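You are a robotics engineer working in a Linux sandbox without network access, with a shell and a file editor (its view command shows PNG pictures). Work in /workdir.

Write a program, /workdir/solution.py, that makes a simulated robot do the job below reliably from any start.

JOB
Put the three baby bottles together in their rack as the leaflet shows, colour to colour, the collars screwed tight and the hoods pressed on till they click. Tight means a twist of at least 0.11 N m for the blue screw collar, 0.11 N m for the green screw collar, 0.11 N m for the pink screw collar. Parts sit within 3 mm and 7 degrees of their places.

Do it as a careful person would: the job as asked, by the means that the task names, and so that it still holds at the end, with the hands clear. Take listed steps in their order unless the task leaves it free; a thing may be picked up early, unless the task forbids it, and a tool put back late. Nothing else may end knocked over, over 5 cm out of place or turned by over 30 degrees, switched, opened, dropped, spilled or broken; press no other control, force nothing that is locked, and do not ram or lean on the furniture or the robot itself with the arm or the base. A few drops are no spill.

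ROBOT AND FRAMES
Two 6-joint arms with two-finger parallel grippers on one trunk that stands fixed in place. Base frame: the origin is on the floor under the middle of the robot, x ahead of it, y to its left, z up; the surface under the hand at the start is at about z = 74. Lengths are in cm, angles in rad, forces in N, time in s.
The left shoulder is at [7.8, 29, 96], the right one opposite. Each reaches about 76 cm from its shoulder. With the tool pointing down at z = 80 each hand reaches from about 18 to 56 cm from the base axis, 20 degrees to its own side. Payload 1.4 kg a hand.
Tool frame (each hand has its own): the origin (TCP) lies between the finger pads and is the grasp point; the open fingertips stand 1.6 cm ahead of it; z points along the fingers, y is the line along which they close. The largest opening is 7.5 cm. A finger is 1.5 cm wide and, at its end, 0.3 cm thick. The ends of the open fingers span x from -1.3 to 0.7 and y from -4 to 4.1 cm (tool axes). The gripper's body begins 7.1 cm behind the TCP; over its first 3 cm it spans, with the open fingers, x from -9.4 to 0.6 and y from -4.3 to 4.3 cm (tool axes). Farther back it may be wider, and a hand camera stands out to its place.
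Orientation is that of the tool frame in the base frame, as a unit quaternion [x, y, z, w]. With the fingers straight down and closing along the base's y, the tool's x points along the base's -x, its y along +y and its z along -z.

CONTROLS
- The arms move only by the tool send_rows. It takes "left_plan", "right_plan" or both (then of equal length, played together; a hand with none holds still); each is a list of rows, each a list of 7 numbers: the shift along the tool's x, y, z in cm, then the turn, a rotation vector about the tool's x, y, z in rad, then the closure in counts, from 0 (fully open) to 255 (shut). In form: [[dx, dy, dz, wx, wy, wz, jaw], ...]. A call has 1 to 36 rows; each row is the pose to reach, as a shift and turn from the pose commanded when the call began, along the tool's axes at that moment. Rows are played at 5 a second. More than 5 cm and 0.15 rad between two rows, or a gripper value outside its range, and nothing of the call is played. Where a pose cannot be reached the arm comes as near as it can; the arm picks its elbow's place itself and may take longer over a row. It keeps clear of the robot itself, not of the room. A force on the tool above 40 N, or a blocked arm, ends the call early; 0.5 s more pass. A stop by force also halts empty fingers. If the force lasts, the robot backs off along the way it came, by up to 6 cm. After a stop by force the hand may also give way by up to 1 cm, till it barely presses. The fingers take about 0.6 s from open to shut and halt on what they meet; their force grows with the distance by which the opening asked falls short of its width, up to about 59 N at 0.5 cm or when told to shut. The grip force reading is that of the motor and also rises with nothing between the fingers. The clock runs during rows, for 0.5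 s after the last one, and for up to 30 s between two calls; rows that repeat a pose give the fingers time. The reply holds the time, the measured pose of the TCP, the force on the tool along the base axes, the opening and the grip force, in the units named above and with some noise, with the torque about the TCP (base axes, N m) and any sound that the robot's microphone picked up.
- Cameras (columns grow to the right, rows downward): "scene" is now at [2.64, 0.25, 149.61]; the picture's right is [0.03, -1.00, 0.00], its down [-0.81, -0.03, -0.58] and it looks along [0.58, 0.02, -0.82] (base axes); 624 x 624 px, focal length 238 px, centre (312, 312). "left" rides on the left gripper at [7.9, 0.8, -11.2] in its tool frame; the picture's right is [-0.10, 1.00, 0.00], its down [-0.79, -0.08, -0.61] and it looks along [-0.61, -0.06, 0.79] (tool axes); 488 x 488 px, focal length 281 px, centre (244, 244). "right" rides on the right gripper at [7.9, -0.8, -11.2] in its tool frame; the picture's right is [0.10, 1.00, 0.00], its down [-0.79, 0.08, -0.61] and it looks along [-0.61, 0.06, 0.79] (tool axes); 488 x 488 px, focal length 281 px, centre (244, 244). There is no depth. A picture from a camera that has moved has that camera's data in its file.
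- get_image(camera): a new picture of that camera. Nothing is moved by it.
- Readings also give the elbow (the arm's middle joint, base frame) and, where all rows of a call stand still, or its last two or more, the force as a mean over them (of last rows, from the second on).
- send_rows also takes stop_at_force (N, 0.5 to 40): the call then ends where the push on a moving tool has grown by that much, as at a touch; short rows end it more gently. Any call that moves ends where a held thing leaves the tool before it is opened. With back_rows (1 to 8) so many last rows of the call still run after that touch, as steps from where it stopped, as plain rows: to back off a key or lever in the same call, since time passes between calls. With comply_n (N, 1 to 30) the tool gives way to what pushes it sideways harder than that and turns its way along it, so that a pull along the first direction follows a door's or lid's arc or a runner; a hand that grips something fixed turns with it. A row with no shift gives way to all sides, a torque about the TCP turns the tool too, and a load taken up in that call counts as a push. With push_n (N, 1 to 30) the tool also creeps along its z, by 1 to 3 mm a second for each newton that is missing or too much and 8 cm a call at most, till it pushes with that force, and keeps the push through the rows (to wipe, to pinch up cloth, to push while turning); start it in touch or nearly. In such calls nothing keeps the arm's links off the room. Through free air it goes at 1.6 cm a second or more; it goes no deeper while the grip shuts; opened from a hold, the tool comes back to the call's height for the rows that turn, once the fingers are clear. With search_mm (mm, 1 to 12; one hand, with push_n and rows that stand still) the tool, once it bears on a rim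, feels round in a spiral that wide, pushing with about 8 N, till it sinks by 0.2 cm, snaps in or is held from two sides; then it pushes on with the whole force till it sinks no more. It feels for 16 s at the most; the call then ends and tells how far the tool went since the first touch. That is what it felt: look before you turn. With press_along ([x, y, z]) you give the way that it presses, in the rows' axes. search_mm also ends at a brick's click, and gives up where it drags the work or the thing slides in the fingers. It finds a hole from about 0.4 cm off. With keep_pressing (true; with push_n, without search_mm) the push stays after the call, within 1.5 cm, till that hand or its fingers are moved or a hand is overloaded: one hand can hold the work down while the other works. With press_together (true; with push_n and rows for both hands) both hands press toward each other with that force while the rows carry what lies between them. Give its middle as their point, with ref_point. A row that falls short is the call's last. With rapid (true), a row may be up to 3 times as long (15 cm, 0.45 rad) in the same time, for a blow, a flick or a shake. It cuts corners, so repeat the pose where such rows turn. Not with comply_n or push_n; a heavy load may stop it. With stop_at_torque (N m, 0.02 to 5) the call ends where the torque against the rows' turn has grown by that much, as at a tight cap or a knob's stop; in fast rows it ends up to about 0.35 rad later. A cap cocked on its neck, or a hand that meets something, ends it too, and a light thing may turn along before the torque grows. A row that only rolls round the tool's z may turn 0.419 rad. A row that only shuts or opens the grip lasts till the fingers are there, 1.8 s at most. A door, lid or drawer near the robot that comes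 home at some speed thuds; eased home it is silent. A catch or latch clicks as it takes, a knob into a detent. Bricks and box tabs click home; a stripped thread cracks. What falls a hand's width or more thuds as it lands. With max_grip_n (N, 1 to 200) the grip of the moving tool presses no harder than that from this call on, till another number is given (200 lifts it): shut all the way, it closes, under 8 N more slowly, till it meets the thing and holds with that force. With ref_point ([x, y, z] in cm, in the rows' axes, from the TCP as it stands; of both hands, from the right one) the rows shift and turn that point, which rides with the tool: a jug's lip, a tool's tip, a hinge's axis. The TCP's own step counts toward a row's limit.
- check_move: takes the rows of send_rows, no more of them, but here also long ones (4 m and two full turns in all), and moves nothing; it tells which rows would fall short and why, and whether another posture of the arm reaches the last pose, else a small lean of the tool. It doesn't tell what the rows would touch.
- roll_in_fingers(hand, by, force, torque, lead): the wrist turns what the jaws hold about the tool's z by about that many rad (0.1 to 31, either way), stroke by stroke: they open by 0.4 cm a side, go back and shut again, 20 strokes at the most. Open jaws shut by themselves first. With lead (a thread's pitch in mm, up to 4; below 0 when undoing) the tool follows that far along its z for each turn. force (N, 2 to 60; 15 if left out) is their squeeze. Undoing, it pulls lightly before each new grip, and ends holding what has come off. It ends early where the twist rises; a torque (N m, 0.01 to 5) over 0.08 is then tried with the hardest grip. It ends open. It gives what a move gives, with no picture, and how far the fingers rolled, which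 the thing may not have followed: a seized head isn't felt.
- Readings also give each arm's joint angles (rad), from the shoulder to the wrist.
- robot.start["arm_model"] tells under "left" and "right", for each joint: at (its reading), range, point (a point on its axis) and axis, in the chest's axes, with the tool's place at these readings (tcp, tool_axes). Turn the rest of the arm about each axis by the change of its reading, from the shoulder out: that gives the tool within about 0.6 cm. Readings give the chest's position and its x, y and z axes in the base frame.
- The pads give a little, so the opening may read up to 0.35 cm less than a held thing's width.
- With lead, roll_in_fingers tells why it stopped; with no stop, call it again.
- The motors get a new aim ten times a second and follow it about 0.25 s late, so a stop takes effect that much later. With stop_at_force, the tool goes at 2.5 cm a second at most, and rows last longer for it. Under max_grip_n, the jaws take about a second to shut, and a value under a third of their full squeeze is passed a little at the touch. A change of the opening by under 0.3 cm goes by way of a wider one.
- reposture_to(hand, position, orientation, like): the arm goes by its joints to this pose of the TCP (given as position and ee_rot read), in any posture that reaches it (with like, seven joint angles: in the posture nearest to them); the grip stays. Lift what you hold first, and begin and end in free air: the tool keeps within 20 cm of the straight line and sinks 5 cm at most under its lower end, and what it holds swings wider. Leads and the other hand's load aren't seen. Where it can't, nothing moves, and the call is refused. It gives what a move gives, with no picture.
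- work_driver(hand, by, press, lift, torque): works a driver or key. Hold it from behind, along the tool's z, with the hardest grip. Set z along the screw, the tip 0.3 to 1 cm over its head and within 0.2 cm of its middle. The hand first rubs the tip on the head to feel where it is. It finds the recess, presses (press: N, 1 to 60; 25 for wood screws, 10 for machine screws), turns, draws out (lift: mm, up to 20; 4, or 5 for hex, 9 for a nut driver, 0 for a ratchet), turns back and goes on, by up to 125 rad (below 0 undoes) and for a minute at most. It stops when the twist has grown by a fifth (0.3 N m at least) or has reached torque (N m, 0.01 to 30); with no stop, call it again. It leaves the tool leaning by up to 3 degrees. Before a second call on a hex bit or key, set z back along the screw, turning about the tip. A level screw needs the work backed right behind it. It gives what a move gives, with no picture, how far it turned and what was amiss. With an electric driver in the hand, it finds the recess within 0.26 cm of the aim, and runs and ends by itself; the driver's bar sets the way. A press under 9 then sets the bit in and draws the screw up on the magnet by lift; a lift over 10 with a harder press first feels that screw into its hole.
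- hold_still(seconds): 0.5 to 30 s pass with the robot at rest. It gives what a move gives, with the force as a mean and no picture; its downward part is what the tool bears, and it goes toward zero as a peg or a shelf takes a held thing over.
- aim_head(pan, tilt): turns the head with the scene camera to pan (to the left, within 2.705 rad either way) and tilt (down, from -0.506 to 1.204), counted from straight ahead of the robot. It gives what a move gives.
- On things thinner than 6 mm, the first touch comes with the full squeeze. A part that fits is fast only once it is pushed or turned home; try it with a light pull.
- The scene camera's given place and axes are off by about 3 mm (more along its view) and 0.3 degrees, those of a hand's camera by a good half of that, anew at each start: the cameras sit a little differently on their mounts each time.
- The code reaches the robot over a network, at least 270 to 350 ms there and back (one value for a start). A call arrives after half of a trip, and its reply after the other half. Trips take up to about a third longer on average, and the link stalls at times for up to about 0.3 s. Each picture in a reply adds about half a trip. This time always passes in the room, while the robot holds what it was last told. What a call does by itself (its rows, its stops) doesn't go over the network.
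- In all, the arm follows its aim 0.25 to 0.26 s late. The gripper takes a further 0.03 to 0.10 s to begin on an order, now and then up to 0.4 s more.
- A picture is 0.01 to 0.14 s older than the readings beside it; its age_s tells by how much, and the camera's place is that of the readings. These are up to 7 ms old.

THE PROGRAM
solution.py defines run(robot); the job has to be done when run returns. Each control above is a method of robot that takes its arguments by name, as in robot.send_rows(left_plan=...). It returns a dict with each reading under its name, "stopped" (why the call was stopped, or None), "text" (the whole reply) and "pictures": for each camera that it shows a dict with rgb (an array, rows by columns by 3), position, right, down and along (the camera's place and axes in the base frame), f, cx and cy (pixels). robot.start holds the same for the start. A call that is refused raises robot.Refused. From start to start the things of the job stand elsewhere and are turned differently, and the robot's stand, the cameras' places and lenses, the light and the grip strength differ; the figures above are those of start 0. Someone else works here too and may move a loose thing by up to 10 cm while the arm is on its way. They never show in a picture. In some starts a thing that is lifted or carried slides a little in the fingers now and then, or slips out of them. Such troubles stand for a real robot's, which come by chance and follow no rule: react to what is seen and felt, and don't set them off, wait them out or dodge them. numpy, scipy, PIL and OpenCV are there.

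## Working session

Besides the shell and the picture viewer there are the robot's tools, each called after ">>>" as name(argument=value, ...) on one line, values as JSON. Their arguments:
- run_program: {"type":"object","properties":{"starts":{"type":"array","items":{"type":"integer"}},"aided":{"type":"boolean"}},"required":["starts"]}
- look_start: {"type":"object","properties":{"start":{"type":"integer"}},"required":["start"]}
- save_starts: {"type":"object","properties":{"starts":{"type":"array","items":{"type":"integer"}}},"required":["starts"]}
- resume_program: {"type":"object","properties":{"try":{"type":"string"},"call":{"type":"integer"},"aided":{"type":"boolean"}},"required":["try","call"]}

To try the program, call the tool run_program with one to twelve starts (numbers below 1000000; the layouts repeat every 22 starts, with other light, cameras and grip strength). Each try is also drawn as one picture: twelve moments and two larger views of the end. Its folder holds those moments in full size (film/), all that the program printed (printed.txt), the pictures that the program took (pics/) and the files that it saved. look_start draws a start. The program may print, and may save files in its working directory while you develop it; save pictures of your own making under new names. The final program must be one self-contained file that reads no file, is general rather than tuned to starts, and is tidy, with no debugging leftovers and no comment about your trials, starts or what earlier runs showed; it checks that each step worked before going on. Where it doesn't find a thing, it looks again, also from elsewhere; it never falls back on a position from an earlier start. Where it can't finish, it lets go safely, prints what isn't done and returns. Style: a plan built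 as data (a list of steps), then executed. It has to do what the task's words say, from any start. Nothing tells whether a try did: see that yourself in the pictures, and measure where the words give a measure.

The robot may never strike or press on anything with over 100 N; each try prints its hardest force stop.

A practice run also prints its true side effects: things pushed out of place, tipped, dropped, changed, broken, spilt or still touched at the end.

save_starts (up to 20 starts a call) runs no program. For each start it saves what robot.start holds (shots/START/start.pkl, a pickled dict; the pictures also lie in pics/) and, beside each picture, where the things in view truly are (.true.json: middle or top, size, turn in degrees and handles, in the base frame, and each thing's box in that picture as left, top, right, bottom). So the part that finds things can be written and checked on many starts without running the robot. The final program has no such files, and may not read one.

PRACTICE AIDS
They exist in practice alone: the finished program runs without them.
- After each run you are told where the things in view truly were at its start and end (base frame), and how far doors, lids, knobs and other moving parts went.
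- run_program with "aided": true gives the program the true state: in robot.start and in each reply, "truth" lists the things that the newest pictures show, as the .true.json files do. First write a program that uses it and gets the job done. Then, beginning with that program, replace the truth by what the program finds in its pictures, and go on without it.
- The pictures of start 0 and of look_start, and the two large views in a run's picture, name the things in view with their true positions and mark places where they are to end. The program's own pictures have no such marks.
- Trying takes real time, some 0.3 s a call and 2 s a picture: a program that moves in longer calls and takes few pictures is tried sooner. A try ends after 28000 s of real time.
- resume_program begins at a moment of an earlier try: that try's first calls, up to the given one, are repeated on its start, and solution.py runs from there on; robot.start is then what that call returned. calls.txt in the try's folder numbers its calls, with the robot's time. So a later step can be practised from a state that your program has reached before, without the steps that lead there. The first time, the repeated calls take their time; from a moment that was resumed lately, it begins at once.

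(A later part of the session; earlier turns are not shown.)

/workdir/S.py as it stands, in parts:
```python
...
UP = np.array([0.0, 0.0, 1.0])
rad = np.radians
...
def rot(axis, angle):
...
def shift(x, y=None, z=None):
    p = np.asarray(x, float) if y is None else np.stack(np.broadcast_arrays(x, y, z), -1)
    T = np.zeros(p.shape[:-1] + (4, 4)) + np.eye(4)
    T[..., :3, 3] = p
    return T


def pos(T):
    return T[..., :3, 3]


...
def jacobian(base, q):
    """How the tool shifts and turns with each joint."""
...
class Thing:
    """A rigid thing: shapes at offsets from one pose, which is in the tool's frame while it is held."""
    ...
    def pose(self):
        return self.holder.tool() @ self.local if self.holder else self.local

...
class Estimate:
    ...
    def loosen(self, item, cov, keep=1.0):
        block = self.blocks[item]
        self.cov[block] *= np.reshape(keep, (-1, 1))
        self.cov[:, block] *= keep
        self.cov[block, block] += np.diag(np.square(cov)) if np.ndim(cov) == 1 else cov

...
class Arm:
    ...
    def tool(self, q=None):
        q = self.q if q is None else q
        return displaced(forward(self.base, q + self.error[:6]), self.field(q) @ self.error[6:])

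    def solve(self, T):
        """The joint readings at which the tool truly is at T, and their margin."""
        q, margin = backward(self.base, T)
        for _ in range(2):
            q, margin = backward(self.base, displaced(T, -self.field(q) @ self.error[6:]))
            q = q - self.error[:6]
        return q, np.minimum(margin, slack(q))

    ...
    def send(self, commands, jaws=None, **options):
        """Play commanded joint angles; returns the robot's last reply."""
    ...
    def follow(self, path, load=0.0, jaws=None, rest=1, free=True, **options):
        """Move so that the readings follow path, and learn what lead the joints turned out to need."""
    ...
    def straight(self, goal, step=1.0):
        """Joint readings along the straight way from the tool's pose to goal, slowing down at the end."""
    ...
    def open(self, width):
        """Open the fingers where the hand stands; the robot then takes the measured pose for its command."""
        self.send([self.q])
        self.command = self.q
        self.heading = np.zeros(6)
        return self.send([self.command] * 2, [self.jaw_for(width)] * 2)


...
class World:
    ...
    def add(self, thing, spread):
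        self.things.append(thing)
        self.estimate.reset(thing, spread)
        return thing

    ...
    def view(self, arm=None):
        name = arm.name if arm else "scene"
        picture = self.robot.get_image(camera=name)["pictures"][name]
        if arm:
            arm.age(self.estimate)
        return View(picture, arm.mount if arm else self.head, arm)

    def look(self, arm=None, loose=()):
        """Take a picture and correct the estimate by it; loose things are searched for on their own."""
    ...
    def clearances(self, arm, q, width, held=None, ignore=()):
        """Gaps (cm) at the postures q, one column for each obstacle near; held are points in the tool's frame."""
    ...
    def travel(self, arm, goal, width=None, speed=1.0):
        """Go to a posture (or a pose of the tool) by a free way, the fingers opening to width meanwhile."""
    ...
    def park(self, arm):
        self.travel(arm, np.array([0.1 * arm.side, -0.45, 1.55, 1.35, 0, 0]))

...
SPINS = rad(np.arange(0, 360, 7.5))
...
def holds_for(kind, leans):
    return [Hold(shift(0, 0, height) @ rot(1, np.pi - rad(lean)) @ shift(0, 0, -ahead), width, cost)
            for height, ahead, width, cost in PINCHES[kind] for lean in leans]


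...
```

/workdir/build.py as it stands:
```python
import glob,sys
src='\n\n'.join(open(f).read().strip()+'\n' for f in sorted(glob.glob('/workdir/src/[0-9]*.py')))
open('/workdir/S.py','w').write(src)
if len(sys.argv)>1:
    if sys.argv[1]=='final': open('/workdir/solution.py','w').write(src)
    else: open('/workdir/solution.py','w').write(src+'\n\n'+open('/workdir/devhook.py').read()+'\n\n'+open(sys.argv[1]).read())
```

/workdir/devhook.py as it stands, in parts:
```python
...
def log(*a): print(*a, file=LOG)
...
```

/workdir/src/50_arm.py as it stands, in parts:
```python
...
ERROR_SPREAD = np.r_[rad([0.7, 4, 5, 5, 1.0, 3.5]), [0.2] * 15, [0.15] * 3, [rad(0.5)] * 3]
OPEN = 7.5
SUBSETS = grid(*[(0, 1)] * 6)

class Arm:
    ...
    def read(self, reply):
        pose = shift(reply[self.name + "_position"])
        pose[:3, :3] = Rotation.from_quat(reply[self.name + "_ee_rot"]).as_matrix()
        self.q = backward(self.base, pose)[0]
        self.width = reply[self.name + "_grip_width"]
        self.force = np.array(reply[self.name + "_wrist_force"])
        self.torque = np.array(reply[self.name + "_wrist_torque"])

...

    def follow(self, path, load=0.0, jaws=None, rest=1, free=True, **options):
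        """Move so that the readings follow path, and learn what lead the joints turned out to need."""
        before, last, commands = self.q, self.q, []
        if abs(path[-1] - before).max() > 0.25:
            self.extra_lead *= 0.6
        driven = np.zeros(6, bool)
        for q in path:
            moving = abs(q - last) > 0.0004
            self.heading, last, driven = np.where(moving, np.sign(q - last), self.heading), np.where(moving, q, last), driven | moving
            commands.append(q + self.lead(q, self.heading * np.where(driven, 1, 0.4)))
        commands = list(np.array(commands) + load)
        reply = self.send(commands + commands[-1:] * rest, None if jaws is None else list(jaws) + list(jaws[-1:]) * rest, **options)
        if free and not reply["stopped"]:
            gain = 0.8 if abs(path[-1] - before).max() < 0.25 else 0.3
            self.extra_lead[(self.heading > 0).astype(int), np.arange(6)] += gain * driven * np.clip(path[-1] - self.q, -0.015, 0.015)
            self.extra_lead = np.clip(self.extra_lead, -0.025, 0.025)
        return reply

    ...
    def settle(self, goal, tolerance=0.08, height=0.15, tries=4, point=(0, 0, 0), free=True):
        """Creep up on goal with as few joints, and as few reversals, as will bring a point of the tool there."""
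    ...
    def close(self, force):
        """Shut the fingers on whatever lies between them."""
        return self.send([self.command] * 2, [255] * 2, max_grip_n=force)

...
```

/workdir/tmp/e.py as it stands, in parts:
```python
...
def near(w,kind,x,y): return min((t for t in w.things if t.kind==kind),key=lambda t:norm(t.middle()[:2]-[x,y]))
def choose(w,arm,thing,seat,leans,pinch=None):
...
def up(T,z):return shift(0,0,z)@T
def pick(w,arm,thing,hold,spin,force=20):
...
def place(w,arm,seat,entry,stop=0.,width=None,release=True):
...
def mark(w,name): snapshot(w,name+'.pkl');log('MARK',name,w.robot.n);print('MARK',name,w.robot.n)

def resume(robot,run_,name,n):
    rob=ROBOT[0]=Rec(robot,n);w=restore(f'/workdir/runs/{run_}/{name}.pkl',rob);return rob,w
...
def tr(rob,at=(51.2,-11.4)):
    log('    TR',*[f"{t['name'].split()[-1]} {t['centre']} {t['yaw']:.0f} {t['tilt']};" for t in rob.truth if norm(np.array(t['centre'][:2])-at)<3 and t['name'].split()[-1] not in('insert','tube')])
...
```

```bash
cd /workdir && d=$(ls -d runs/* | tail -1); echo $d; grep -v LOOK $d/log.txt | cut -c1-230 | sed -n '12,200p'
```

```text
runs/016_start0
    TRUTH pink screw collar [39.2, -12.2, 79.4] yaw 66.0 tilt 0 est-true [-0.09 -0.16 -0.03]
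inhand [ 0.48 -0.03  2.14] [-0.34  0.   -0.94] planned [ 0.5  -0.    2.06] [-0.34  0.   -0.94]
MARK col0 117
PLACE pink collar
cost 0.06713853681548039
  #118 t=195.4 r 8r at [ 51.12 -11.81  93.02] miss [ 0.18 -0.27  0.79] dq [ -6 -17   0   0   0  -7] F [9.5 4.1 2.9] T [-0.03  0.1   0.11] w 5.05
  #120 t=198.2 r 5r at [ 50.8  -11.53  90.04] miss [-0.1  -0.01 -0.21] dq [  2  -4  15 -10   3   0] F [11.7  4.4  0.5] T [0.   0.11 0.12] w 5.05
  #122 t=200.4 r 3r at [ 50.86 -11.73  90.03] miss [-0.02 -0.18 -0.12] dq [-4  4 -4  7 -2 -1] F [ 7.6  3.5 -0.4] T [-0.02  0.07  0.05] w 5.05
  #123 t=201.8 r 3r at [ 50.88 -11.6   90.08] miss [-0.02 -0.02 -0.08] dq [-1  1  1  0 -1 -1] F [ 7.9  2.8 -0.8] T [-0.03  0.09  0.1 ] w 5.05
    TRUTH pink screw collar [51.2, -11.3, 89.2] yaw 56.0 tilt 0 est-true [-0.01 -0.24 -0.04]
  #125 t=205.6 r 10r at [ 51.02 -11.51  87.17] miss [0.13 0.03 0.11] dq [ 0  2 -7  2  1  3] F [0.2 0.  3.8] T [ 0.04  0.12 -0.07] w 5.05
    TRUTH pink screw collar [51.3, -11.3, 86.3] yaw 58.0 tilt 1 est-true [-0.02 -0.15 -0.05]
    TR teat [51.2, -11.3, 87.1] -4 0; bottle [51.2, -11.4, 79.7] -164 0; collar [51.3, -11.3, 86.3] 58 1;
  #127 t=208.0 r 4r at [ 50.91 -11.5   86.48] miss [ 0.02  0.04 -0.17] dq [ 1  6 -5  2  0  1] F [-0.5 -0.2  2.2] T [-0.1   0.07 -0.11] w 5.05
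    TR teat [51.2, -11.3, 87.2] -4 0; bottle [51.2, -11.4, 79.7] -164 0; collar [51.2, -11.3, 85.6] 58 1;
  #129 t=210.3 r 3r at [ 50.96 -11.54  86.54] miss [0.06 0.01 0.3 ] dq [  0   0 -11  11   0   2] F [ 3.2  0.7 -2.2] T [-0.05  0.07 -0.02] w 5.05
    TR teat [51.2, -11.3, 87.2] -4 0; bottle [51.2, -11.4, 79.7] -164 0; collar [51.2, -11.3, 85.6] 58 1;
  #131 t=212.8 r 4r at [ 50.91 -11.58  86.22] miss [ 0.01 -0.04  0.38] dq [  1   2 -21  24   5   1] F [-6.  -3.9  2.9] T [0.04 0.09 0.05] w 5.05
    TR teat [51.2, -11.2, 87.2] -4 1; bottle [51.2, -11.3, 79.7] -164 1; collar [51.2, -11.3, 85.4] 58 1;
  #133 t=215.6 r 5r at [ 51.07 -11.46  86.26] miss [0.16 0.09 0.83] dq [  0  -5 -24  23  -2   0] F [-3.7 -2.2  6.5] T [-0.04  0.06 -0.07] w 5.05
    TR teat [51.4, -11.1, 87.2] -4 2; bottle [51.3, -11.3, 79.7] -164 2; collar [51.4, -11.2, 85.4] 58 2;
MARK col1 134
    TR teat [51.1, -11.3, 87.1] -4 0; bottle [51.2, -11.4, 79.7] -164 0; collar [51.2, -11.4, 85.4] 58 0;
MARK col2 137
  #138 t=224.5 r 19r at [ 51.15 -11.78  85.82] miss [-0.17  0.03 -0.28] dq [ 2  7 -1  3  1  8] F [-12.6  -2.4  -1.9] T [-0.12 -0.08 -0.11] w 6.73
  #140 t=226.8 r 3r at [ 51.31 -11.69  86.14] miss [0.02 0.13 0.01] dq [ 2  2 -4  1  0 -3] F [-10.8  -2.5  -1.5] T [-0.04 -0.08 -0.08] w 6.73
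    TR teat [51.2, -11.3, 87.2] -4 0; bottle [51.2, -11.4, 79.7] -164 0;
  #143 t=232.1 r 6r at [ 51.3  -11.58  86.47] miss [0.16 0.19 0.32] dq [  0   4 -19  12  -8  -8] F [12.5  2.5  1.7] T [-0.02  0.09  0.09] w 5.09
    TR teat [51.3, -11.4, 87.2] -11 1; bottle [51.3, -11.4, 79.7] -171 1; collar [51.3, -11.4, 85.4] 24 1;
  #145 t=235.1 r 6r at [ 51.19 -11.65  86.49] miss [0.17 0.01 0.36] dq [ -1   1 -16  12  -2  -8] F [10.9  3.1  0.9] T [-0.02  0.11  0.15] w 5.09
    TR teat [51.3, -11.4, 87.2] -19 0; bottle [51.4, -11.4, 79.7] -179 0; collar [51.4, -11.4, 85.4] -10 0;
  #147 t=238.3 r 6r at [ 51.15 -11.5   86.34] miss [ 0.15 -0.02  0.26] dq [ 0 -2 -6  2  2 -5] F [-11.6  -5.5  -0.4] T [ 0.03 -0.02  0.1 ] w 5.09
    TR teat [51.3, -11.4, 87.2] -21 0; bottle [51.4, -11.4, 79.7] 180 0; collar [51.4, -11.4, 85.3] -45 0;
  #149 t=241.6 r 6r at [ 51.35 -11.33  86.33] miss [0.18 0.02 0.3 ] dq [ -2   8 -26  15  -3 -11] F [-4.8 -3.6  0.9] T [ 0.04 -0.01  0.12] w 5.09
    TR teat [51.4, -11.3, 87.1] -22 0; bottle [51.4, -11.4, 79.7] 178 0; collar [51.4, -11.4, 85.3] -79 0;
MARK turn0 152
  #153 t=250.1 r 19r at [ 51.15 -11.43  85.66] miss [-0.22  0.33 -0.29] dq [10  5  1 -2  5  7] F [-13.5  -2.7  -1. ] T [-0.05 -0.07 -0.11] w 6.75
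  #155 t=252.4 r 3r at [ 51.55 -11.53  86.44] miss [0.18 0.24 0.5 ] dq [  3   6 -30  20  -1  -8] F [-11.6  -3.1  -2.1] T [ 0.01 -0.08 -0.04] w 6.75
  #156 t=253.9 r 3r at [ 51.3  -11.64  85.57] miss [-0.08  0.13 -0.39] dq [ 3  9 -1 -2  1  1] F [-8.4 -1.8  0.1] T [-0.04 -0.08 -0.06] w 6.75
  #157 t=255.4 r 3r at [ 51.47 -11.7   86.12] miss [0.08 0.07 0.18] dq [ 1  1 -9  5  0  0] F [-8.  -1.2 -1.7] T [ 0.02 -0.07 -0.07] w 6.75
  #158 t=256.9 r 3r at [ 51.48 -11.69  86.08] miss [0.1  0.04 0.11] dq [ 0 -2  0 -3  0 -3] F [-5.4 -1.1  0.7] T [ 0.01  0.   -0.1 ] w 6.75
    TR teat [51.1, -11.3, 87.2] -22 1; bottle [51.3, -11.4, 79.7] 178 1;
  #161 t=262.6 r 6r at [ 51.08 -11.74  85.63] miss [-0.15 -0.01 -0.33] dq [ -2  12 -10  14 -11 -15] F [13.3  4.3  0.4] T [0.02 0.11 0.15] w 5.02
    TR teat [51.0, -11.4, 87.2] -54 1; bottle [51.2, -11.5, 79.7] 146 1; collar [51.1, -11.5, 85.3] -114 1;
  #163 t=265.9 r 6r at [ 50.99 -11.55  85.71] miss [-0.07  0.11 -0.3 ] dq [ 3  7  0 -1 -3 -9] F [10.9  3.5 -0.6] T [-0.01  0.07  0.13] w 5.02
    TR teat [50.9, -11.1, 87.2] -87 2; bottle [51.1, -11.4, 79.8] 113 2; collar [50.9, -11.3, 85.4] -148 2;
  #165 t=269.0 r 6r at [ 50.97 -11.34  85.63] miss [-0.01  0.12 -0.4 ] dq [  3   5   7 -12   1 -10] F [-11.   -6.5  -1.6] T [ 0.11 -0.07  0.09] w 5.02
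    TR teat [51.0, -11.0, 87.2] -121 2; bottle [51.1, -11.3, 79.8] 79 2; collar [51.0, -11.1, 85.4] 177 2;
  #167 t=272.0 r 6r at [ 51.12 -11.06  85.75] miss [ 0.16  0.14 -0.3 ] dq [  1  13 -12  -3  -1 -12] F [-11.5  -8.    0.5] T [ 0.14 -0.08  0.11] w 5.02
    TR teat [51.3, -11.0, 87.2] -154 2; bottle [51.1, -11.2, 79.8] 46 2; collar [51.2, -11.1, 85.4] 143 2;
MARK turn1 170
  #171 t=280.4 r 19r at [ 51.02 -11.29  85.8 ] miss [-0.17  0.25 -0.25] dq [  7  12 -12  10   3   4] F [-13.8  -2.2  -2.1] T [-0.07 -0.08 -0.07] w 6.7
  #173 t=282.6 r 3r at [ 51.18 -11.26  86.06] miss [-0.03  0.29  0.14] dq [ 7  1 -7  5  4 -5] F [-11.3  -3.2  -0.9] T [-0.1  -0.04 -0.1 ] w 6.7
  #174 t=284.0 r 3r at [ 51.15 -11.53  86.16] miss [-0.06  0.02  0.1 ] dq [  1   3 -10  11   1  -2] F [-4.5 -0.3 -0.8] T [ 0.   -0.02 -0.1 ] w 6.7
    TR teat [50.9, -11.5, 87.2] -157 1; bottle [51.1, -11.4, 79.7] 45 1;
  #177 t=289.6 r 6r at [ 50.91 -11.43  86.22] miss [-0.16  0.09  0.21] dq [  3  -6   1   7  -2 -14] F [10.1  2.9  1.5] T [0.01 0.14 0.09] w 5.01
    TR teat [50.8, -11.4, 87.2] -160 2; bottle [51.1, -11.4, 79.8] 41 2; collar [50.9, -11.4, 85.3] 108 2;
  #179 t=292.8 r 6r at [ 51.03 -11.48  86.22] miss [0.11 0.04 0.23] dq [  0  -1  -7   4  -5 -22] F [10.4  2.7  1. ] T [-0.01  0.14  0.1 ] w 5.01
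    TR teat [50.7, -11.2, 87.2] -168 2; bottle [51.0, -11.4, 79.8] 34 2; collar [50.8, -11.2, 85.3] 74 2;
  #181 t=295.9 r 6r at [ 51.1  -11.25  86.04] miss [0.2  0.11 0.06] dq [  2   1  -2  -9  -1 -21] F [-10.1  -5.9  -0.8] T [ 0.09 -0.05  0.15] w 5.01
    TR teat [50.9, -11.0, 87.2] -174 2; bottle [51.0, -11.3, 79.8] 28 2; collar [51.0, -11.1, 85.3] 39 2;
  #183 t=299.0 r 6r at [ 51.17 -11.18  86.09] miss [ 0.23 -0.    0.1 ] dq [ -1  -4   5 -16   0 -22] F [-10.1  -6.9   0.9] T [ 0.12 -0.04  0.09] w 5.01
    TR teat [51.2, -11.1, 87.2] -176 2; bottle [51.1, -11.3, 79.8] 26 2; collar [51.2, -11.2, 85.3] 5 2;
MARK turn2 186
```

```bash
cd /workdir && cat tmp/x1.py > tmp/e.py; cat >> tmp/e.py <<'EOF'
def run(robot):
    rob,w=resume(robot,'016_start0','turn2',186);L,R=w.arms
    R.follow(R.straight(up(R.tool(),7)));w.park(R)
    out=[];K=np.array([80,80,80,20,10,10.])
    for spin,lean in((-.6,0),(-.6,30),(.7,20),(-1.9,20)):
        T=shift(37,5,74.0)@rot(2,spin)@rot(1,np.pi-rad(lean))@shift(0,0,-1.7)
        if L.solve(T)[1]<.1:log('skip');continue
        w.travel(L,up(T,4),0.);w.look(L);L.follow(L.straight(up(T,-.2),.5),free=False)
        for F in(3,6,9,12,16,20,24,16,8,0):
            J=jacobian(L.base,L.q);J[:3]/=100
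            load=J[:3].T@[0,0,-F]/K
            r=L.send([L.q+load]*4)
            out.append((L.command,L.q,L.force,L.torque,F,L.error[:6]));log(F,(L.command-L.q)*1e3,(load)*1e3,L.force,L.torque,pos(L.tool()))
            if r['stopped']:break
        L.follow(L.straight(up(T,5)),free=False)
    pickle.dump(out,open('stiff.pkl','wb'))
EOF
python3 build.py tmp/e.py
```

```text
(no output)
```

>>> resume_program(try="016_start0", call=186, aided=true)

```text
start 0: the program ran to its end; ended at 415 s after 58 calls; force stops 0; side effects: none; picture: runs/017_start0/film.png
truly, at the start (base frame, cm): blue baby bottle middle [49.1, 46.9, 78.9], turned -101.0 degrees; vent tube middle [47.9, 34.0, 76.1], turned 148.0 degrees; vent insert middle [42.9, 20.4, 75.7], turned 146.0 degrees; bottle teat middle [45.8, -20.5, 77.1], turned -33.0 degrees; green baby bottle middle [76.5, 29.6, 78.9], turned -33.0 degrees; vent tube middle [36.0, 36.6, 76.0], turned 159.0 degrees; vent insert middle [35.5, 19.9, 75.7], turned 39.0 degrees; bottle teat middle [36.2, -40.1, 77.1], turned 78.0 degrees; pink baby bottle middle [37.7, -3.5, 78.9], turned -147.0 degrees; vent tube middle [33.4, 42.5, 75.3], turned 111.0 degrees; vent insert middle [53.8, 26.1, 75.7], turned 56.0 degrees; bottle teat middle [62.0, -7.3, 76.3], turned 125.0 degrees; blue screw collar middle [45.6, -51.4, 75.3], turned 6.0 degrees; blue teat hood middle [45.3, -41.1, 77.2], turned -123.0 degrees; green screw collar middle [46.6, -31.8, 76.1], turned 138.0 degrees; green teat hood middle [62.2, -35.2, 77.2], turned -79.0 degrees
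truly, at the end (base frame, cm): bottle teat middle [51.0, -11.4, 87.1], turned -178.0 degrees; green baby bottle middle [76.5, 29.6, 78.9], turned -33.0 degrees; vent tube middle [51.0, -11.4, 81.3], turned -174.0 degrees; vent insert middle [35.5, 19.9, 75.7], turned 39.0 degrees; bottle teat middle [36.2, -40.1, 77.1], turned 78.0 degrees; pink baby bottle middle [51.1, -11.4, 79.7], turned 19.0 degrees; bottle teat middle [62.0, -7.3, 76.3], turned 125.0 degrees; blue screw collar middle [45.6, -51.4, 75.3], turned 6.0 degrees; blue teat hood middle [45.3, -41.1, 77.2], turned -123.0 degrees; green screw collar middle [46.6, -31.8, 76.1], turned 138.0 degrees; green teat hood middle [62.2, -35.2, 77.2], turned -79.0 degrees; pink screw collar middle [51.1, -11.4, 85.2], turned 4.0 degrees; pink teat hood middle [74.5, -55.2, 76.4], turned -82.0 degrees; bottle rack middle [51.2, -2.2, 75.4], turned -90.0 degrees; bottle board middle [46.8, 27.3, 76.4], turned -89.0 degrees; teat board middle [48.4, -32.7, 74.4], turned -90.0 degrees
```

```bash
cd /workdir && d=$(ls -d runs/* | tail -1); echo $d; grep -v LOOK $d/log.txt | cut -c1-230 | sed -n '3,200p'
```

```text
runs/017_start0
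  #189 t=310.4 l 13r at [35.64  5.63 78.97] miss [-1.36  0.63 -0.73] dq [-4  0 41  1 11  0] F [-3.5  5.   0.9] T [ 0.03  0.06 -0.06] w 0.0
  #191 t=314.6 l 12r at [36.85  5.14 75.42] miss [-0.15  0.14 -0.08] dq [ 1  4 -1  7  0 -1] F [-8.4  7.1  2.5] T [ 0.   -0.05  0.09] w 0.0
3 [-1.74 13.37  9.82 -8.25 -0.39  0.28] [ 0.   14.49  7.03 -3.99 -1.42  0.15] [ 1.1 -0.5  3.5] [ 0.02  0.08 -0.01] [36.89  5.22 75.45]
6 [-0.99 29.16 11.12 -3.59 -2.05 -0.75] [ 0.   28.97 14.03 -8.16 -2.74  0.27] [ 3.1 -2.   5.9] [0.08 0.1  0.04] [36.93  5.26 75.38]
9 [  0.14  41.77  21.51 -10.85  -3.86   3.02] [  0.    43.47  21.05 -12.05  -3.96   0.38] [ 5.4 -5.3  9.6] [0.08 0.09 0.  ] [36.92  5.24 75.32]
12 [  1.39  56.67  25.65 -14.14  -6.09   1.33] [  0.    57.97  28.04 -16.06  -5.4    0.51] [ 1.  -0.2 11.8] [0.05 0.08 0.02] [36.83  5.23 75.23]
16 [ -0.62  73.76  39.32 -22.35  -8.31  -1.78] [  0.    77.16  37.2  -21.76  -7.44   0.72] [ 2.2 -2.  14.1] [ 0.06  0.12 -0.03] [36.83  5.25 75.14]
20 [ -2.27  95.92  43.17 -23.26 -11.29   1.25] [  0.    96.43  46.35 -27.66  -9.37   0.95] [ 1.2 -2.3 18.9] [0.19 0.04 0.06] [36.85  5.31 75.05]
24 [  0.85 111.36  55.94 -35.42 -12.42   2.19] [  0.   115.65  55.52 -32.99 -12.04   1.35] [ 0.8 -2.4 21.3] [0.16 0.1  0.01] [36.72  5.35 74.91]
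16 [ -0.46  81.29  38.2  -22.96  -7.79   0.44] [  0.    76.84  36.6  -23.21  -8.19   0.89] [-0.5  0.5 16.1] [ 0.08 -0.02 -0.01] [36.86  5.28 75.1 ]
8 [ -0.14  45.39  16.12 -12.44  -0.67   0.2 ] [  0.    38.58  18.54 -10.99  -4.02   0.45] [ 1.3 -0.8  9.2] [ 0.03 -0.03 -0.02] [36.91  5.32 75.31]
0 [-2.03  3.28  1.92 -2.58 -1.17 -0.08] [0. 0. 0. 0. 0. 0.] [ 2.8 -3.3  2.8] [ 0.09  0.04 -0.03] [37.01  5.32 75.48]
  #202 t=333.9 l 8r at [36.83  5.02 80.62] miss [-0.17  0.02 -0.08] dq [-3  2  1  3 -1  3] F [ 0.   0.8 -4.1] T [-0.05 -0.07  0.1 ] w 0.0
  #203 t=336.2 l 6r at [36.2   5.56 79.39] miss [-0.1   0.08 -0.08] dq [  1   5 -10  20   3   1] F [ 5.8 -4.7 -2. ] T [ 0.09  0.07 -0.09] w 0.0
  #205 t=339.9 l 10r at [36.11  5.64 75.45] miss [-0.19  0.16  0.18] dq [ 0 -9  0 19 -1 -1] F [-0.4  0.  10. ] T [ 0.2   0.24 -0.07] w 0.0
3 [-1.72 15.77 10.35 11.08 -0.54 -0.82] [ 0.   14.15  9.51 15.19  1.22  0.29] [ 0.7 -0.6  4.8] [ 0.13  0.05 -0.01] [36.12  5.69 75.5 ]
6 [-1.75 26.89 16.35 35.34  0.17  1.48] [ 0.   28.28 19.03 30.27  2.32  0.59] [ 2.3 -2.5  5.3] [0.13 0.12 0.  ] [36.12  5.73 75.43]
9 [ 2.14 40.58 29.05 43.96  1.09  3.86] [ 0.   42.39 28.48 45.52  3.18  0.97] [ 0.9 -0.9  8.9] [ 0.13  0.17 -0.02] [36.    5.66 75.36]
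12 [-0.84 53.37 37.37 62.27  0.32  0.34] [ 0.   56.46 37.85 60.33  3.78  1.45] [-1.   0.4 13.9] [ 0.18  0.18 -0.03] [35.96  5.67 75.25]
16 [ 0.44 74.36 47.83 82.44  2.08  3.25] [ 0.   75.21 50.25 80.15  4.36  2.08] [ 0.  -0.9 17.1] [0.24 0.21 0.06] [35.87  5.67 75.18]
20 [  2.07  93.86  49.01 111.72   5.12   4.81] [ 0.   93.85 62.59 99.98  4.74  2.81] [ 0.  -0.9 21.1] [0.25 0.18 0.08] [35.58  5.82 74.97]
24 [  3.3  111.84  60.57 137.35   2.39   5.  ] [  0.   111.67  74.16 119.5    5.65   3.43] [-0.9  0.4 24.7] [0.25 0.27 0.02] [35.33  5.8  74.81]
16 [ 0.74 80.8  50.73 91.07  6.66 -0.23] [ 0.   74.09 49.09 80.47  2.95  2.58] [ 1.4 -0.3 18.1] [0.25 0.22 0.01] [35.7   5.55 75.17]
8 [-1.9  43.73 22.86 46.77  7.58  0.63] [ 0.   37.48 25.13 41.91  1.94  1.22] [ 2.6 -2.3 10.8] [0.18 0.14 0.  ] [35.91  5.59 75.39]
0 [-3.17  5.36 -0.68  0.5   2.07 -4.64] [0. 0. 0. 0. 0. 0.] [0.8 0.7 2.4] [ 0.    0.02 -0.06] [36.09  5.67 75.57]
  #216 t=359.0 l 7r at [36.26  5.69 80.2 ] miss [-0.04  0.21 -0.27] dq [ 0  4  7 -8 -7  2] F [ 0.3  1.7 -5.4] T [-0.07 -0.04 -0.09] w 0.0
  #217 t=362.5 l 12r at [36.47  4.78 79.53] miss [-0.08  0.15 -0.06] dq [ 3 -4  9 -6  3 10] F [-4.4  7.1  0.8] T [-0.09  0.03 -0.08] w 0.0
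  #219 t=366.5 l 11r at [36.43  4.8  75.79] miss [-0.13  0.18  0.39] dq [  0 -12   3  14  -3   1] F [-0.1  0.7  8.2] T [ 0.13  0.23 -0.08] w 0.0
3 [-1.29 16.56  7.43  3.3   4.65 -0.11] [ 0.   14.42  8.31  4.1   4.82  1.24] [0.6 0.7 4. ] [0.03 0.01 0.  ] [36.44  4.85 75.85]
6 [ 0.53 27.81 15.19  9.94  7.56  0.67] [ 0.   28.82 16.64  8.22  9.62  2.49] [-1.   1.6  5. ] [ 0.    0.05 -0.03] [36.38  4.84 75.78]
9 [ 0.7  41.39 24.82 13.27 12.46  2.73] [ 0.   43.18 24.88 12.22 14.13  3.69] [ 1.6 -1.4  9. ] [ 0.08  0.17 -0.01] [36.33  4.81 75.71]
12 [-1.19 57.03 30.49 20.25 15.72  5.59] [ 0.   57.55 33.1  16.16 18.51  4.86] [ 1.8 -2.3 13.2] [0.16 0.16 0.  ] [36.31  4.82 75.64]
16 [ 1.08 73.8  43.73 21.83 22.8   7.59] [ 0.   76.7  44.08 21.76 23.91  6.59] [-0.8  0.1 17.7] [ 0.21  0.21 -0.03] [36.22  4.82 75.53]
20 [ 0.29 92.07 56.5  24.95 26.9   7.15] [ 0.   95.71 54.79 26.47 29.51  8.  ] [ 0.1  1.1 20.9] [0.2  0.21 0.  ] [36.15  4.81 75.42]
24 [  1.56 113.84  60.46  32.26  31.55  11.  ] [  0.   114.73  65.39  30.72  34.37   9.23] [-1.2  0.7 24.9] [0.19 0.19 0.  ] [35.95  4.85 75.29]
16 [-0.09 78.32 50.43 14.06 25.15  5.71] [ 0.   76.14 43.21 19.71 22.15  5.92] [-2.4  3.3 17.9] [0.11 0.07 0.03] [36.14  4.75 75.51]
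8 [-2.28 44.18 20.79 10.44 15.97  2.24] [ 0.   38.27 21.85 10.21 11.48  3.08] [-0.4  1.   8.5] [0.02 0.03 0.02] [36.3   4.82 75.72]
0 [-0.74  4.06  2.03 -3.03  5.18 -1.63] [0. 0. 0. 0. 0. 0.] [-0.7  2.7 -0.5] [-0.03 -0.05  0.01] [36.44  4.85 75.91]
  #230 t=385.5 l 7r at [36.37  4.57 80.7 ] miss [-0.18 -0.05  0.1 ] dq [-4  1 -6 14  0 -5] F [ 0.2  0.4 -4.3] T [ 0.04 -0.12 -0.1 ] w 0.0
  #231 t=391.2 l 23r at [37.01  5.57 79.42] miss [-0.18  0.01 -0.18] dq [-4  3  3 -3 -4 -9] F [ 5.5 -4.9 -2.6] T [0.11 0.05 0.06] w 0.0
  #233 t=395.0 l 10r at [37.15  5.66 75.37] miss [-0.04  0.1  -0.03] dq [ 3  2 -2  6  3  2] F [-0.6 -0.4  5.2] T [0.14 0.08 0.08] w 0.0
3 [ 1.19 14.71  9.83  2.29 -3.66  1.36] [ 0.   14.36  8.47  5.43 -4.79 -1.13] [-1.  0.  3.] [ 0.05 -0.04  0.04] [37.11  5.65 75.4 ]
6 [  0.04  27.35  16.71  11.76 -11.37  -2.06] [ 0.   28.71 16.92 10.73 -9.49 -2.21] [ 0.1 -0.6  6. ] [0.1  0.09 0.04] [37.08  5.63 75.35]
9 [  2.37  41.38  25.07  16.23 -13.73  -4.13] [  0.    43.05  25.34  16.03 -14.52  -3.27] [ 0.9  0.2 10.2] [0.13 0.17 0.03] [37.01  5.59 75.29]
12 [  1.89  56.66  32.12  22.04 -18.3   -2.74] [  0.    57.34  33.68  21.14 -19.2   -4.3 ] [ 0.9 -0.5 12.1] [0.15 0.18 0.05] [36.92  5.58 75.23]
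16 [  0.61  72.8   45.76  28.07 -26.65  -5.29] [  0.    76.33  44.76  27.88 -25.4   -5.63] [ 0.4 -1.2 17. ] [0.16 0.27 0.03] [36.87  5.56 75.12]
20 [  1.12  93.92  52.79  36.43 -33.35  -5.93] [  0.    95.35  55.69  34.26 -32.19  -6.79] [ 0.1 -1.  20.2] [0.2  0.27 0.01] [36.75  5.57 75.02]
24 [  1.03 111.33  61.89  39.73 -38.43  -6.63] [  0.   114.13  66.45  40.43 -39.14  -7.86] [-0.1  0.8 23.3] [0.19 0.24 0.03] [36.52  5.71 74.83]
16 [  0.79  79.03  51.22  23.53 -24.43  -4.13] [  0.    75.55  43.65  25.35 -25.97  -4.69] [ 1.6 -0.2 18. ] [ 0.14  0.14 -0.03] [36.79  5.5  75.1 ]
8 [ -3.45  42.99  22.17  13.41 -15.35  -6.7 ] [  0.    38.11  22.23  13.57 -12.76  -2.66] [-1.1  1.6  9.3] [0.08 0.03 0.02] [36.93  5.51 75.28]
0 [-1.14  5.29  0.74 -1.16  2.88  1.07] [0. 0. 0. 0. 0. 0.] [-3.6  2.3  1.5] [ 0.02 -0.08  0.04] [37.07  5.52 75.48]
  #244 t=414.5 l 8r at [37.31  5.7  80.46] miss [ 0.12  0.14 -0.14] dq [  4  11 -12  13  -2   6] F [-1.3 -1.6 -3.7] T [-0.08  0.02  0.07] w 0.0
```

```bash
cd /workdir && python3 - <<'EOF'
s=open('src/50_arm.py').read()
s=s.replace("OPEN = 7.5\n","STIFFNESS = np.array([72, 72, 72, 17.5, 9, 9.0])\nOPEN = 7.5\n")
s=s.replace("    def follow(",'''    def load(self, q, force):
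        """How far beyond q the command has to lie for the TCP to push with this force."""
        return np.asarray(force) @ jacobian(self.base, q + self.error[:6])[..., :3, :] / 100 / STIFFNESS

    def follow(''')
open('src/50_arm.py','w').write(s)
EOF
cat tmp/x1.py > tmp/e.py; cat >> tmp/e.py <<'EOF'
def run(robot):
    rob,w=resume(robot,'016_start0','turn2',186);L,R=w.arms
    c=near(w,'collar',51.2,-11.4)
    h=holds_for('collar',[20])[0]
    at=lambda s:shift(pos(c.pose()))@rot(2,s)@h.pose
    s0,s1=1.6,-.8;s=s1
    for k in range(6):
        R.follow(R.solve(at(np.linspace(s,s0,20)[1:]))[0]);w.estimate.loosen(c,np.r_[.1,.1,.1,.01,.01,.01]);w.look(R,[c]);R.settle(at(s0),.15,.25,2)
        R.close(45)
        F=UP*-20
        q=R.solve(at(s0))[0];R.send([R.q+R.load(q,F*f) for f in(.25,.5,.75,1)]);w.view(R);tr(rob)
        for a in np.linspace(s0,s1,5)[:-1]:
            p=R.solve(at(np.linspace(a,a-.6,7)[1:]))[0]
            R.follow(p,load=R.load(p,F),free=False);w.view(R);tr(rob)
        R.send([R.q+R.load(R.q,F*f) for f in(.6,.3,0)])
        R.open(6.8);s=s1
        mark(w,f'turn{k}')
EOF
python3 build.py tmp/e.py
```

```text
(no output)
```

>>> resume_program(try="016_start0", call=186, aided=true)

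```text
start 0: the program ran to its end; ended at 469 s after 108 calls; force stops 0; side effects: none; picture: runs/018_start0/film.png
truly, at the start (base frame, cm): blue baby bottle middle [49.1, 46.9, 78.9], turned -101.0 degrees; vent tube middle [47.9, 34.0, 76.1], turned 148.0 degrees; vent insert middle [42.9, 20.4, 75.7], turned 146.0 degrees; bottle teat middle [45.8, -20.5, 77.1], turned -33.0 degrees; green baby bottle middle [76.5, 29.6, 78.9], turned -33.0 degrees; vent tube middle [36.0, 36.6, 76.0], turned 159.0 degrees; vent insert middle [35.5, 19.9, 75.7], turned 39.0 degrees; bottle teat middle [36.2, -40.1, 77.1], turned 78.0 degrees; pink baby bottle middle [37.7, -3.5, 78.9], turned -147.0 degrees; vent tube middle [33.4, 42.5, 75.3], turned 111.0 degrees; vent insert middle [53.8, 26.1, 75.7], turned 56.0 degrees; bottle teat middle [62.0, -7.3, 76.3], turned 125.0 degrees; blue screw collar middle [45.6, -51.4, 75.3], turned 6.0 degrees; blue teat hood middle [45.3, -41.1, 77.2], turned -123.0 degrees; green screw collar middle [46.6, -31.8, 76.1], turned 138.0 degrees; green teat hood middle [62.2, -35.2, 77.2], turned -79.0 degrees
truly, at the end (base frame, cm): blue baby bottle middle [49.1, 46.9, 78.9], turned -101.0 degrees; vent tube middle [47.9, 34.0, 76.1], turned 148.0 degrees; bottle teat middle [51.3, -11.2, 87.1], turned -146.0 degrees; green baby bottle middle [76.5, 29.6, 78.9], turned -33.0 degrees; vent tube middle [51.2, -11.3, 81.3], turned -141.0 degrees; vent insert middle [35.5, 19.9, 75.7], turned 39.0 degrees; pink baby bottle middle [51.2, -11.3, 79.7], turned 51.0 degrees; vent tube middle [33.4, 42.5, 75.3], turned 111.0 degrees; vent insert middle [53.8, 26.1, 75.7], turned 56.0 degrees; bottle teat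 middle [62.0, -7.3, 76.3], turned 125.0 degrees; blue screw collar middle [45.6, -51.4, 75.3], turned 6.0 degrees; blue teat hood middle [45.3, -41.1, 77.2], turned -123.0 degrees; green screw collar middle [46.6, -31.8, 76.1], turned 138.0 degrees; pink screw collar middle [51.2, -11.3, 84.8], turned -87.0 degrees; bottle rack middle [51.3, -2.1, 75.4], turned -90.0 degrees; teat board middle [48.4, -32.7, 74.4], turned -90.0 degrees
MARK turn0 204
MARK turn1 222
MARK turn2 240
MARK turn3 258
MARK turn4 276
MARK turn5 294
```

```bash
cd /workdir && d=$(ls -d runs/* | tail -1); echo $d; grep -v LOOK $d/log.txt | grep -v ' 3r ' | sed 's/teat [^;]*;//' | cut -c1-200
```

```text
runs/018_start0
  #187 t=305.2 r 19r at [ 51.04 -11.22  85.68] miss [-0.11  0.38 -0.31] dq [  8  19 -24  16   0  -6] F [-11.3  -3.2  -1.3] T [-0.07 -0.07 -0.1 ] w 6.79
    TR  bottle [51.2, -11.4, 79.7] 19 0; collar [51.2, -11.4, 85.2] 5 0;
  #194 t=315.4 r 6r at [ 50.95 -11.7   86.02] miss [-0.08  0.02  0.04] dq [  2  -1   0   6  -3 -24] F [ 3.3  0.  20.7] T [ 0.08 -0.09  0.16] w 5.03
    TR  bottle [51.2, -11.4, 79.7] 19 0; collar [51.2, -11.4, 85.2] -31 0;
  #196 t=318.4 r 6r at [ 51.01 -11.61  86.07] miss [ 0.07 -0.    0.1 ] dq [  1  -5   5  -7  -4 -30] F [ 1.3 -0.1 20.2] T [-0.02 -0.03  0.12] w 5.03
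    TR  bottle [51.2, -11.4, 79.7] 18 0; collar [51.2, -11.4, 85.1] -65 0;
  #198 t=321.2 r 6r at [ 51.07 -11.48  85.91] miss [ 0.14 -0.01 -0.07] dq [  2   7  -9  -1   2 -36] F [-4.  -2.4 24.2] T [ 0.06 -0.24  0.11] w 5.02
    TR  bottle [51.3, -11.4, 79.7] 17 0; collar [51.3, -11.4, 85.1] -99 0;
  #200 t=324.0 r 6r at [ 51.09 -11.31  85.88] miss [ 0.09  0.04 -0.09] dq [  5  15 -24   9  10 -37] F [-3.4 -3.1 23. ] T [ 0.1  -0.22  0.07] w 5.02
    TR  bottle [51.3, -11.4, 79.7] 16 0; collar [51.3, -11.4, 85.1] -133 0;
MARK turn0 204
  #205 t=333.6 r 19r at [ 50.99 -11.44  85.6 ] miss [-0.17  0.31 -0.38] dq [  8  13 -10   8   3  -6] F [-13.9  -2.9  -1.7] T [-0.06 -0.08 -0.08] w 6.72
    TR  bottle [51.2, -11.4, 79.7] 17 0; collar [51.2, -11.4, 85.1] -133 0;
  #212 t=343.8 r 6r at [ 50.76 -11.75  84.74] miss [-0.31  0.02 -1.14] dq [  0  21   6  -3 -12 -23] F [ 6.3  0.5 18.7] T [0.08 0.15 0.13] w 4.87
    TR  bottle [51.1, -11.4, 79.7] 16 1; collar [51.1, -11.4, 85.1] -167 1;
  #214 t=346.6 r 6r at [ 50.75 -11.59  84.72] miss [-0.23  0.07 -1.16] dq [ -1  16  17 -20 -19 -21] F [ 5.7  0.5 17.6] T [0.27 0.05 0.12] w 4.87
    TR  bottle [51.1, -11.4, 79.7] 15 1; collar [51.1, -11.3, 85.0] 158 1;
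  #216 t=349.4 r 6r at [ 50.93 -11.33  84.68] miss [-0.03  0.19 -1.2 ] dq [ -1  34 -15  -1 -18 -24] F [-5.1 -3.9 20.4] T [ 0.33 -0.32  0.08] w 4.87
    TR  bottle [51.2, -11.3, 79.7] 14 1; collar [51.3, -11.2, 85.0] 124 1;
  #218 t=352.1 r 6r at [ 51.01 -11.14  84.63] miss [-0.02  0.25 -1.24] dq [  2  30  -6 -13 -10 -23] F [-6.1 -5.3 20. ] T [ 0.25 -0.4   0.08] w 4.91
    TR  bottle [51.3, -11.3, 79.7] 13 1; collar [51.4, -11.2, 85.0] 90 1;
MARK turn1 222
  #223 t=361.4 r 19r at [ 51.07 -11.5   85.5 ] miss [-0.13  0.3  -0.37] dq [ 7  9 -3  0  1 -1] F [-12.8  -2.3  -1.5] T [-0.05 -0.09 -0.11] w 6.79
    TR  bottle [51.3, -11.4, 79.7] 13 0; collar [51.3, -11.4, 85.0] 90 1;
  #230 t=371.6 r 6r at [ 51.07 -11.62  85.81] miss [-0.02  0.14  0.03] dq [  2  -2   3  -2  -7 -22] F [ 2.8  1.2 19.5] T [ 0.03 -0.08  0.14] w 5.04
    TR  bottle [51.3, -11.4, 79.7] 13 0; collar [51.3, -11.3, 84.9] 56 0;
  #232 t=374.4 r 6r at [ 51.1  -11.54  85.77] miss [ 0.11  0.11 -0.01] dq [  3  -2   5 -11  -1 -24] F [ 3.4  0.1 21. ] T [ 0.01 -0.03  0.11] w 5.04
    TR  bottle [51.3, -11.3, 79.7] 12 0; collar [51.3, -11.3, 84.9] 21 0;
  #234 t=377.1 r 6r at [ 51.16 -11.41  85.61] miss [ 0.18  0.1  -0.16] dq [  4   9  -8  -6   3 -32] F [-5.3 -3.8 24.2] T [ 0.09 -0.21  0.09] w 5.04
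    TR  bottle [51.4, -11.3, 79.7] 12 0; collar [51.4, -11.3, 84.9] -13 0;
  #236 t=379.9 r 6r at [ 51.08 -11.35  85.53] miss [ 0.03  0.03 -0.24] dq [  3  13 -14   3   4 -31] F [-3.4 -3.1 24.2] T [ 0.12 -0.15  0.08] w 5.04
    TR  bottle [51.4, -11.3, 79.7] 11 0; collar [51.4, -11.3, 84.9] -48 0;
MARK turn2 240
  #241 t=389.3 r 19r at [ 51.03 -11.5   85.31] miss [-0.19  0.3  -0.46] dq [  7  17 -13  10  -1  -3] F [-11.3  -3.1  -1.1] T [-0.07 -0.04 -0.11] w 6.72
    TR  bottle [51.3, -11.4, 79.7] 11 0; collar [51.3, -11.4, 84.9] -47 0;
  #248 t=399.4 r 6r at [ 50.87 -11.77  84.48] miss [-0.22  0.01 -1.23] dq [  1  12  28 -28  -6 -17] F [ 5.7  0.4 17.2] T [ 0.13 -0.23  0.15] w 4.93
    TR  bottle [51.3, -11.4, 79.7] 11 0; collar [51.3, -11.4, 84.8] -80 0;
  #250 t=402.2 r 6r at [ 50.89 -11.66  84.47] miss [-0.11  0.01 -1.25] dq [ -2  19  16 -24 -14 -18] F [ 4.6  0.4 16.9] T [ 0.15 -0.12  0.15] w 4.93
    TR  bottle [51.3, -11.4, 79.7] 11 0; collar [51.3, -11.4, 84.8] -114 0;
  #252 t=404.9 r 6r at [ 50.8  -11.35  84.31] miss [-0.19  0.19 -1.41] dq [  3  34  -7  -9 -18 -58] F [-3.9 -4.1 19.9] T [ 0.07 -0.15  0.4 ] w 4.87
    TR  bottle [51.2, -11.2, 79.7] -6 0; collar [51.2, -11.2, 84.8] -144 0;
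  #254 t=407.8 r 6r at [ 50.91 -11.13  84.36] miss [-0.14  0.28 -1.35] dq [  3  43 -27   1 -15 -62] F [-5.7 -4.5 19.9] T [ 0.35 -0.37  0.5 ] w 4.87
    TR  bottle [51.2, -11.2, 79.7] -40 1; collar [51.3, -11.2, 84.8] -178 1;
MARK turn3 258
  #259 t=417.1 r 19r at [ 51.11 -11.47  85.24] miss [-0.12  0.35 -0.47] dq [  7  16 -11   5  -1  -5] F [-13.4  -2.8  -2.4] T [-0.03 -0.06 -0.11] w 6.79
    TR  bottle [51.2, -11.3, 79.7] -40 0; collar [51.2, -11.3, 84.8] -178 0;
  #266 t=427.9 r 6r at [ 50.84 -11.91  84.53] miss [-0.3  -0.14 -1.18] dq [  0  13  23 -15  -9 -49] F [ 5.7 -0.3 17.3] T [0.14 0.08 0.45] w 5.03
    TR  bottle [51.2, -11.4, 79.7] -73 0; collar [51.2, -11.4, 84.8] 149 0;
  #268 t=430.6 r 6r at [ 50.77 -11.65  84.53] miss [-0.27  0.01 -1.19] dq [ -1  15  20 -21 -20 -47] F [ 3.5 -0.1 16.2] T [ 0.16 -0.13  0.42] w 5.02
    TR  bottle [51.2, -11.3, 79.7] -107 0; collar [51.2, -11.3, 84.8] 115 0;
  #270 t=433.5 r 6r at [ 50.76 -11.37  84.4 ] miss [-0.27  0.15 -1.31] dq [  3  30  -3  -8 -20 -61] F [-3.6 -2.8 20.2] T [ 0.19 -0.21  0.39] w 5.02
    TR  bottle [51.2, -11.3, 79.7] -140 0; collar [51.2, -11.3, 84.8] 82 0;
  #272 t=436.4 r 6r at [ 50.82 -11.04  84.39] miss [-0.29  0.35 -1.33] dq [  6  35 -14  -4 -14 -52] F [-4.7 -5.  19.7] T [ 0.28 -0.37  0.44] w 5.02
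    TR  bottle [51.2, -11.2, 79.7] -175 1; collar [51.2, -11.2, 84.8] 47 1;
MARK turn4 276
  #277 t=445.9 r 19r at [ 51.02 -11.43  85.31] miss [-0.26  0.37 -0.41] dq [  8  14 -11   9  -1   4] F [-13.3  -3.7  -0.5] T [-0.04 -0.06 -0.08] w 6.72
    TR  bottle [51.2, -11.3, 79.7] -174 0; collar [51.2, -11.2, 84.8] 48 0;
  #284 t=456.2 r 6r at [ 50.94 -11.8   84.65] miss [-0.14 -0.07 -1.02] dq [  1  15  12 -10  -5 -42] F [ 5.9 -0.3 18.6] T [0.05 0.06 0.37] w 4.88
    TR  bottle [51.2, -11.5, 79.7] 153 0; collar [51.2, -11.5, 84.8] 14 0;
  #286 t=458.9 r 6r at [ 50.85 -11.68  84.64] miss [-0.13 -0.07 -1.04] dq [ -1  11  21 -24 -12 -43] F [ 3.1 -1.  16.3] T [0.13 0.07 0.46] w 4.88
    TR  bottle [51.1, -11.5, 79.7] 119 0; collar [51.1, -11.5, 84.8] -19 0;
  #288 t=461.7 r 6r at [ 50.99 -11.27  84.57] miss [ 0.02  0.2  -1.1 ] dq [  1  34 -19  -3 -20 -64] F [-5.8 -4.2 20.5] T [ 0.27 -0.35  0.54] w 4.88
    TR  bottle [51.2, -11.2, 79.7] 86 1; collar [51.3, -11.1, 84.8] -53 1;
  #290 t=464.5 r 6r at [ 51.   -11.16  84.62] miss [-0.04  0.19 -1.06] dq [  2  29 -12 -12 -11 -64] F [-4.4 -4.3 20.7] T [ 0.32 -0.39  0.52] w 4.88
    TR  bottle [51.2, -11.2, 79.7] 51 1; collar [51.3, -11.2, 84.8] -87 1;
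MARK turn5 294
```

```bash
cd /workdir && cat tmp/x1.py > tmp/e.py; cat >> tmp/e.py <<'EOF'
def run(robot):
    rob,w=resume(robot,'018_start0','turn5',294);L,R=w.arms
    c=near(w,'collar',51.2,-11.4)
    R.follow(R.straight(up(R.tool(),7)));w.look(R)
    h=w.add(Thing('hood',shift(74.5,-55.2,74),'pink'),np.r_[.1,.1,.05,[.003]*3])
    for ht in(2.6,3.0,3.4):
      for ahead in(.8,1.1,1.3):
        for lean in (54,58,62,66):
            H=shift(0,0,ht)@rot(1,np.pi-rad(lean))@shift(0,0,-ahead);T=h.pose()@rot(2,SPINS/6-.9)@H;q,m=R.solve(T);k=m.argmax()
            if m[k]>-.03:log(ht,ahead,lean,m[k].round(3),q[k],w.clearances(R,q[k][None],6.5).round(2))
    h=near(w,'hood',45.3,-41.1);seat=lambda:c.pose()@shift(0,0,1.85)
    pick(w,R,h,*choose(w,R,h,seat(),[20]),force=30);mark(w,'hood0')
    goal=place(w,R,seat,4.3,1.2,release=False);tr(rob)
    for z in (.8,.4):
        R.follow(R.straight(up(goal(),z),.4),free=False);w.look(R);tr(rob)
    mark(w,'hood1')
    q=R.q
    for F in (3,6,9,12,16,20,24):
        r=R.send([R.q+R.load(q,-F*UP)]*2);w.view(R);log(F,pos(R.tool()),R.force,R.torque,R.width,r['right_grasp_force']);tr(rob)
    R.send([R.q+R.load(R.q,-20*UP*f) for f in(.6,.3,0)]);R.open(6.8);w.view(R);tr(rob)
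EOF
python3 build.py tmp/e.py
```

```text
(no output)
```

>>> resume_program(try="018_start0", call=294, aided=true)

```text
start 0: the program ran to its end; ended at 527 s after 45 calls; force stops 0; side effects: none; picture: runs/019_start0/film.png
truly, at the start (base frame, cm): blue baby bottle middle [49.1, 46.9, 78.9], turned -101.0 degrees; vent tube middle [47.9, 34.0, 76.1], turned 148.0 degrees; vent insert middle [42.9, 20.4, 75.7], turned 146.0 degrees; bottle teat middle [45.8, -20.5, 77.1], turned -33.0 degrees; green baby bottle middle [76.5, 29.6, 78.9], turned -33.0 degrees; vent tube middle [36.0, 36.6, 76.0], turned 159.0 degrees; vent insert middle [35.5, 19.9, 75.7], turned 39.0 degrees; bottle teat middle [36.2, -40.1, 77.1], turned 78.0 degrees; pink baby bottle middle [37.7, -3.5, 78.9], turned -147.0 degrees; vent tube middle [33.4, 42.5, 75.3], turned 111.0 degrees; vent insert middle [53.8, 26.1, 75.7], turned 56.0 degrees; bottle teat middle [62.0, -7.3, 76.3], turned 125.0 degrees; blue screw collar middle [45.6, -51.4, 75.3], turned 6.0 degrees; blue teat hood middle [45.3, -41.1, 77.2], turned -123.0 degrees; green screw collar middle [46.6, -31.8, 76.1], turned 138.0 degrees; green teat hood middle [62.2, -35.2, 77.2], turned -79.0 degrees
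truly, at the end (base frame, cm): blue baby bottle middle [49.1, 46.9, 78.9], turned -101.0 degrees; vent tube middle [47.9, 34.0, 76.1], turned 148.0 degrees; green baby bottle middle [76.5, 29.6, 78.9], turned -33.0 degrees; vent tube middle [51.3, -11.2, 81.3], turned -140.0 degrees; vent insert middle [35.5, 19.9, 75.7], turned 39.0 degrees; pink baby bottle middle [51.3, -11.3, 79.7], turned 51.0 degrees; vent tube middle [33.4, 42.5, 75.3], turned 111.0 degrees; vent insert middle [53.8, 26.1, 75.7], turned 56.0 degrees; bottle teat middle [62.0, -7.3, 76.3], turned 125.0 degrees; blue teat hood middle [51.4, -11.2, 87.8], turned -77.0 degrees; green screw collar middle [46.6, -31.8, 76.1], turned 138.0 degrees; green teat hood middle [62.2, -35.2, 77.2], turned -79.0 degrees; pink screw collar middle [51.3, -11.3, 84.8], turned -87.0 degrees; bottle rack middle [51.3, -2.1, 75.4], turned -90.0 degrees; teat board middle [48.4, -32.7, 74.4], turned -90.0 degrees; leaflet middle [78.6, 0.1, 87.3], turned -94.0 degrees
MARK hood0 309
MARK hood1 321
```

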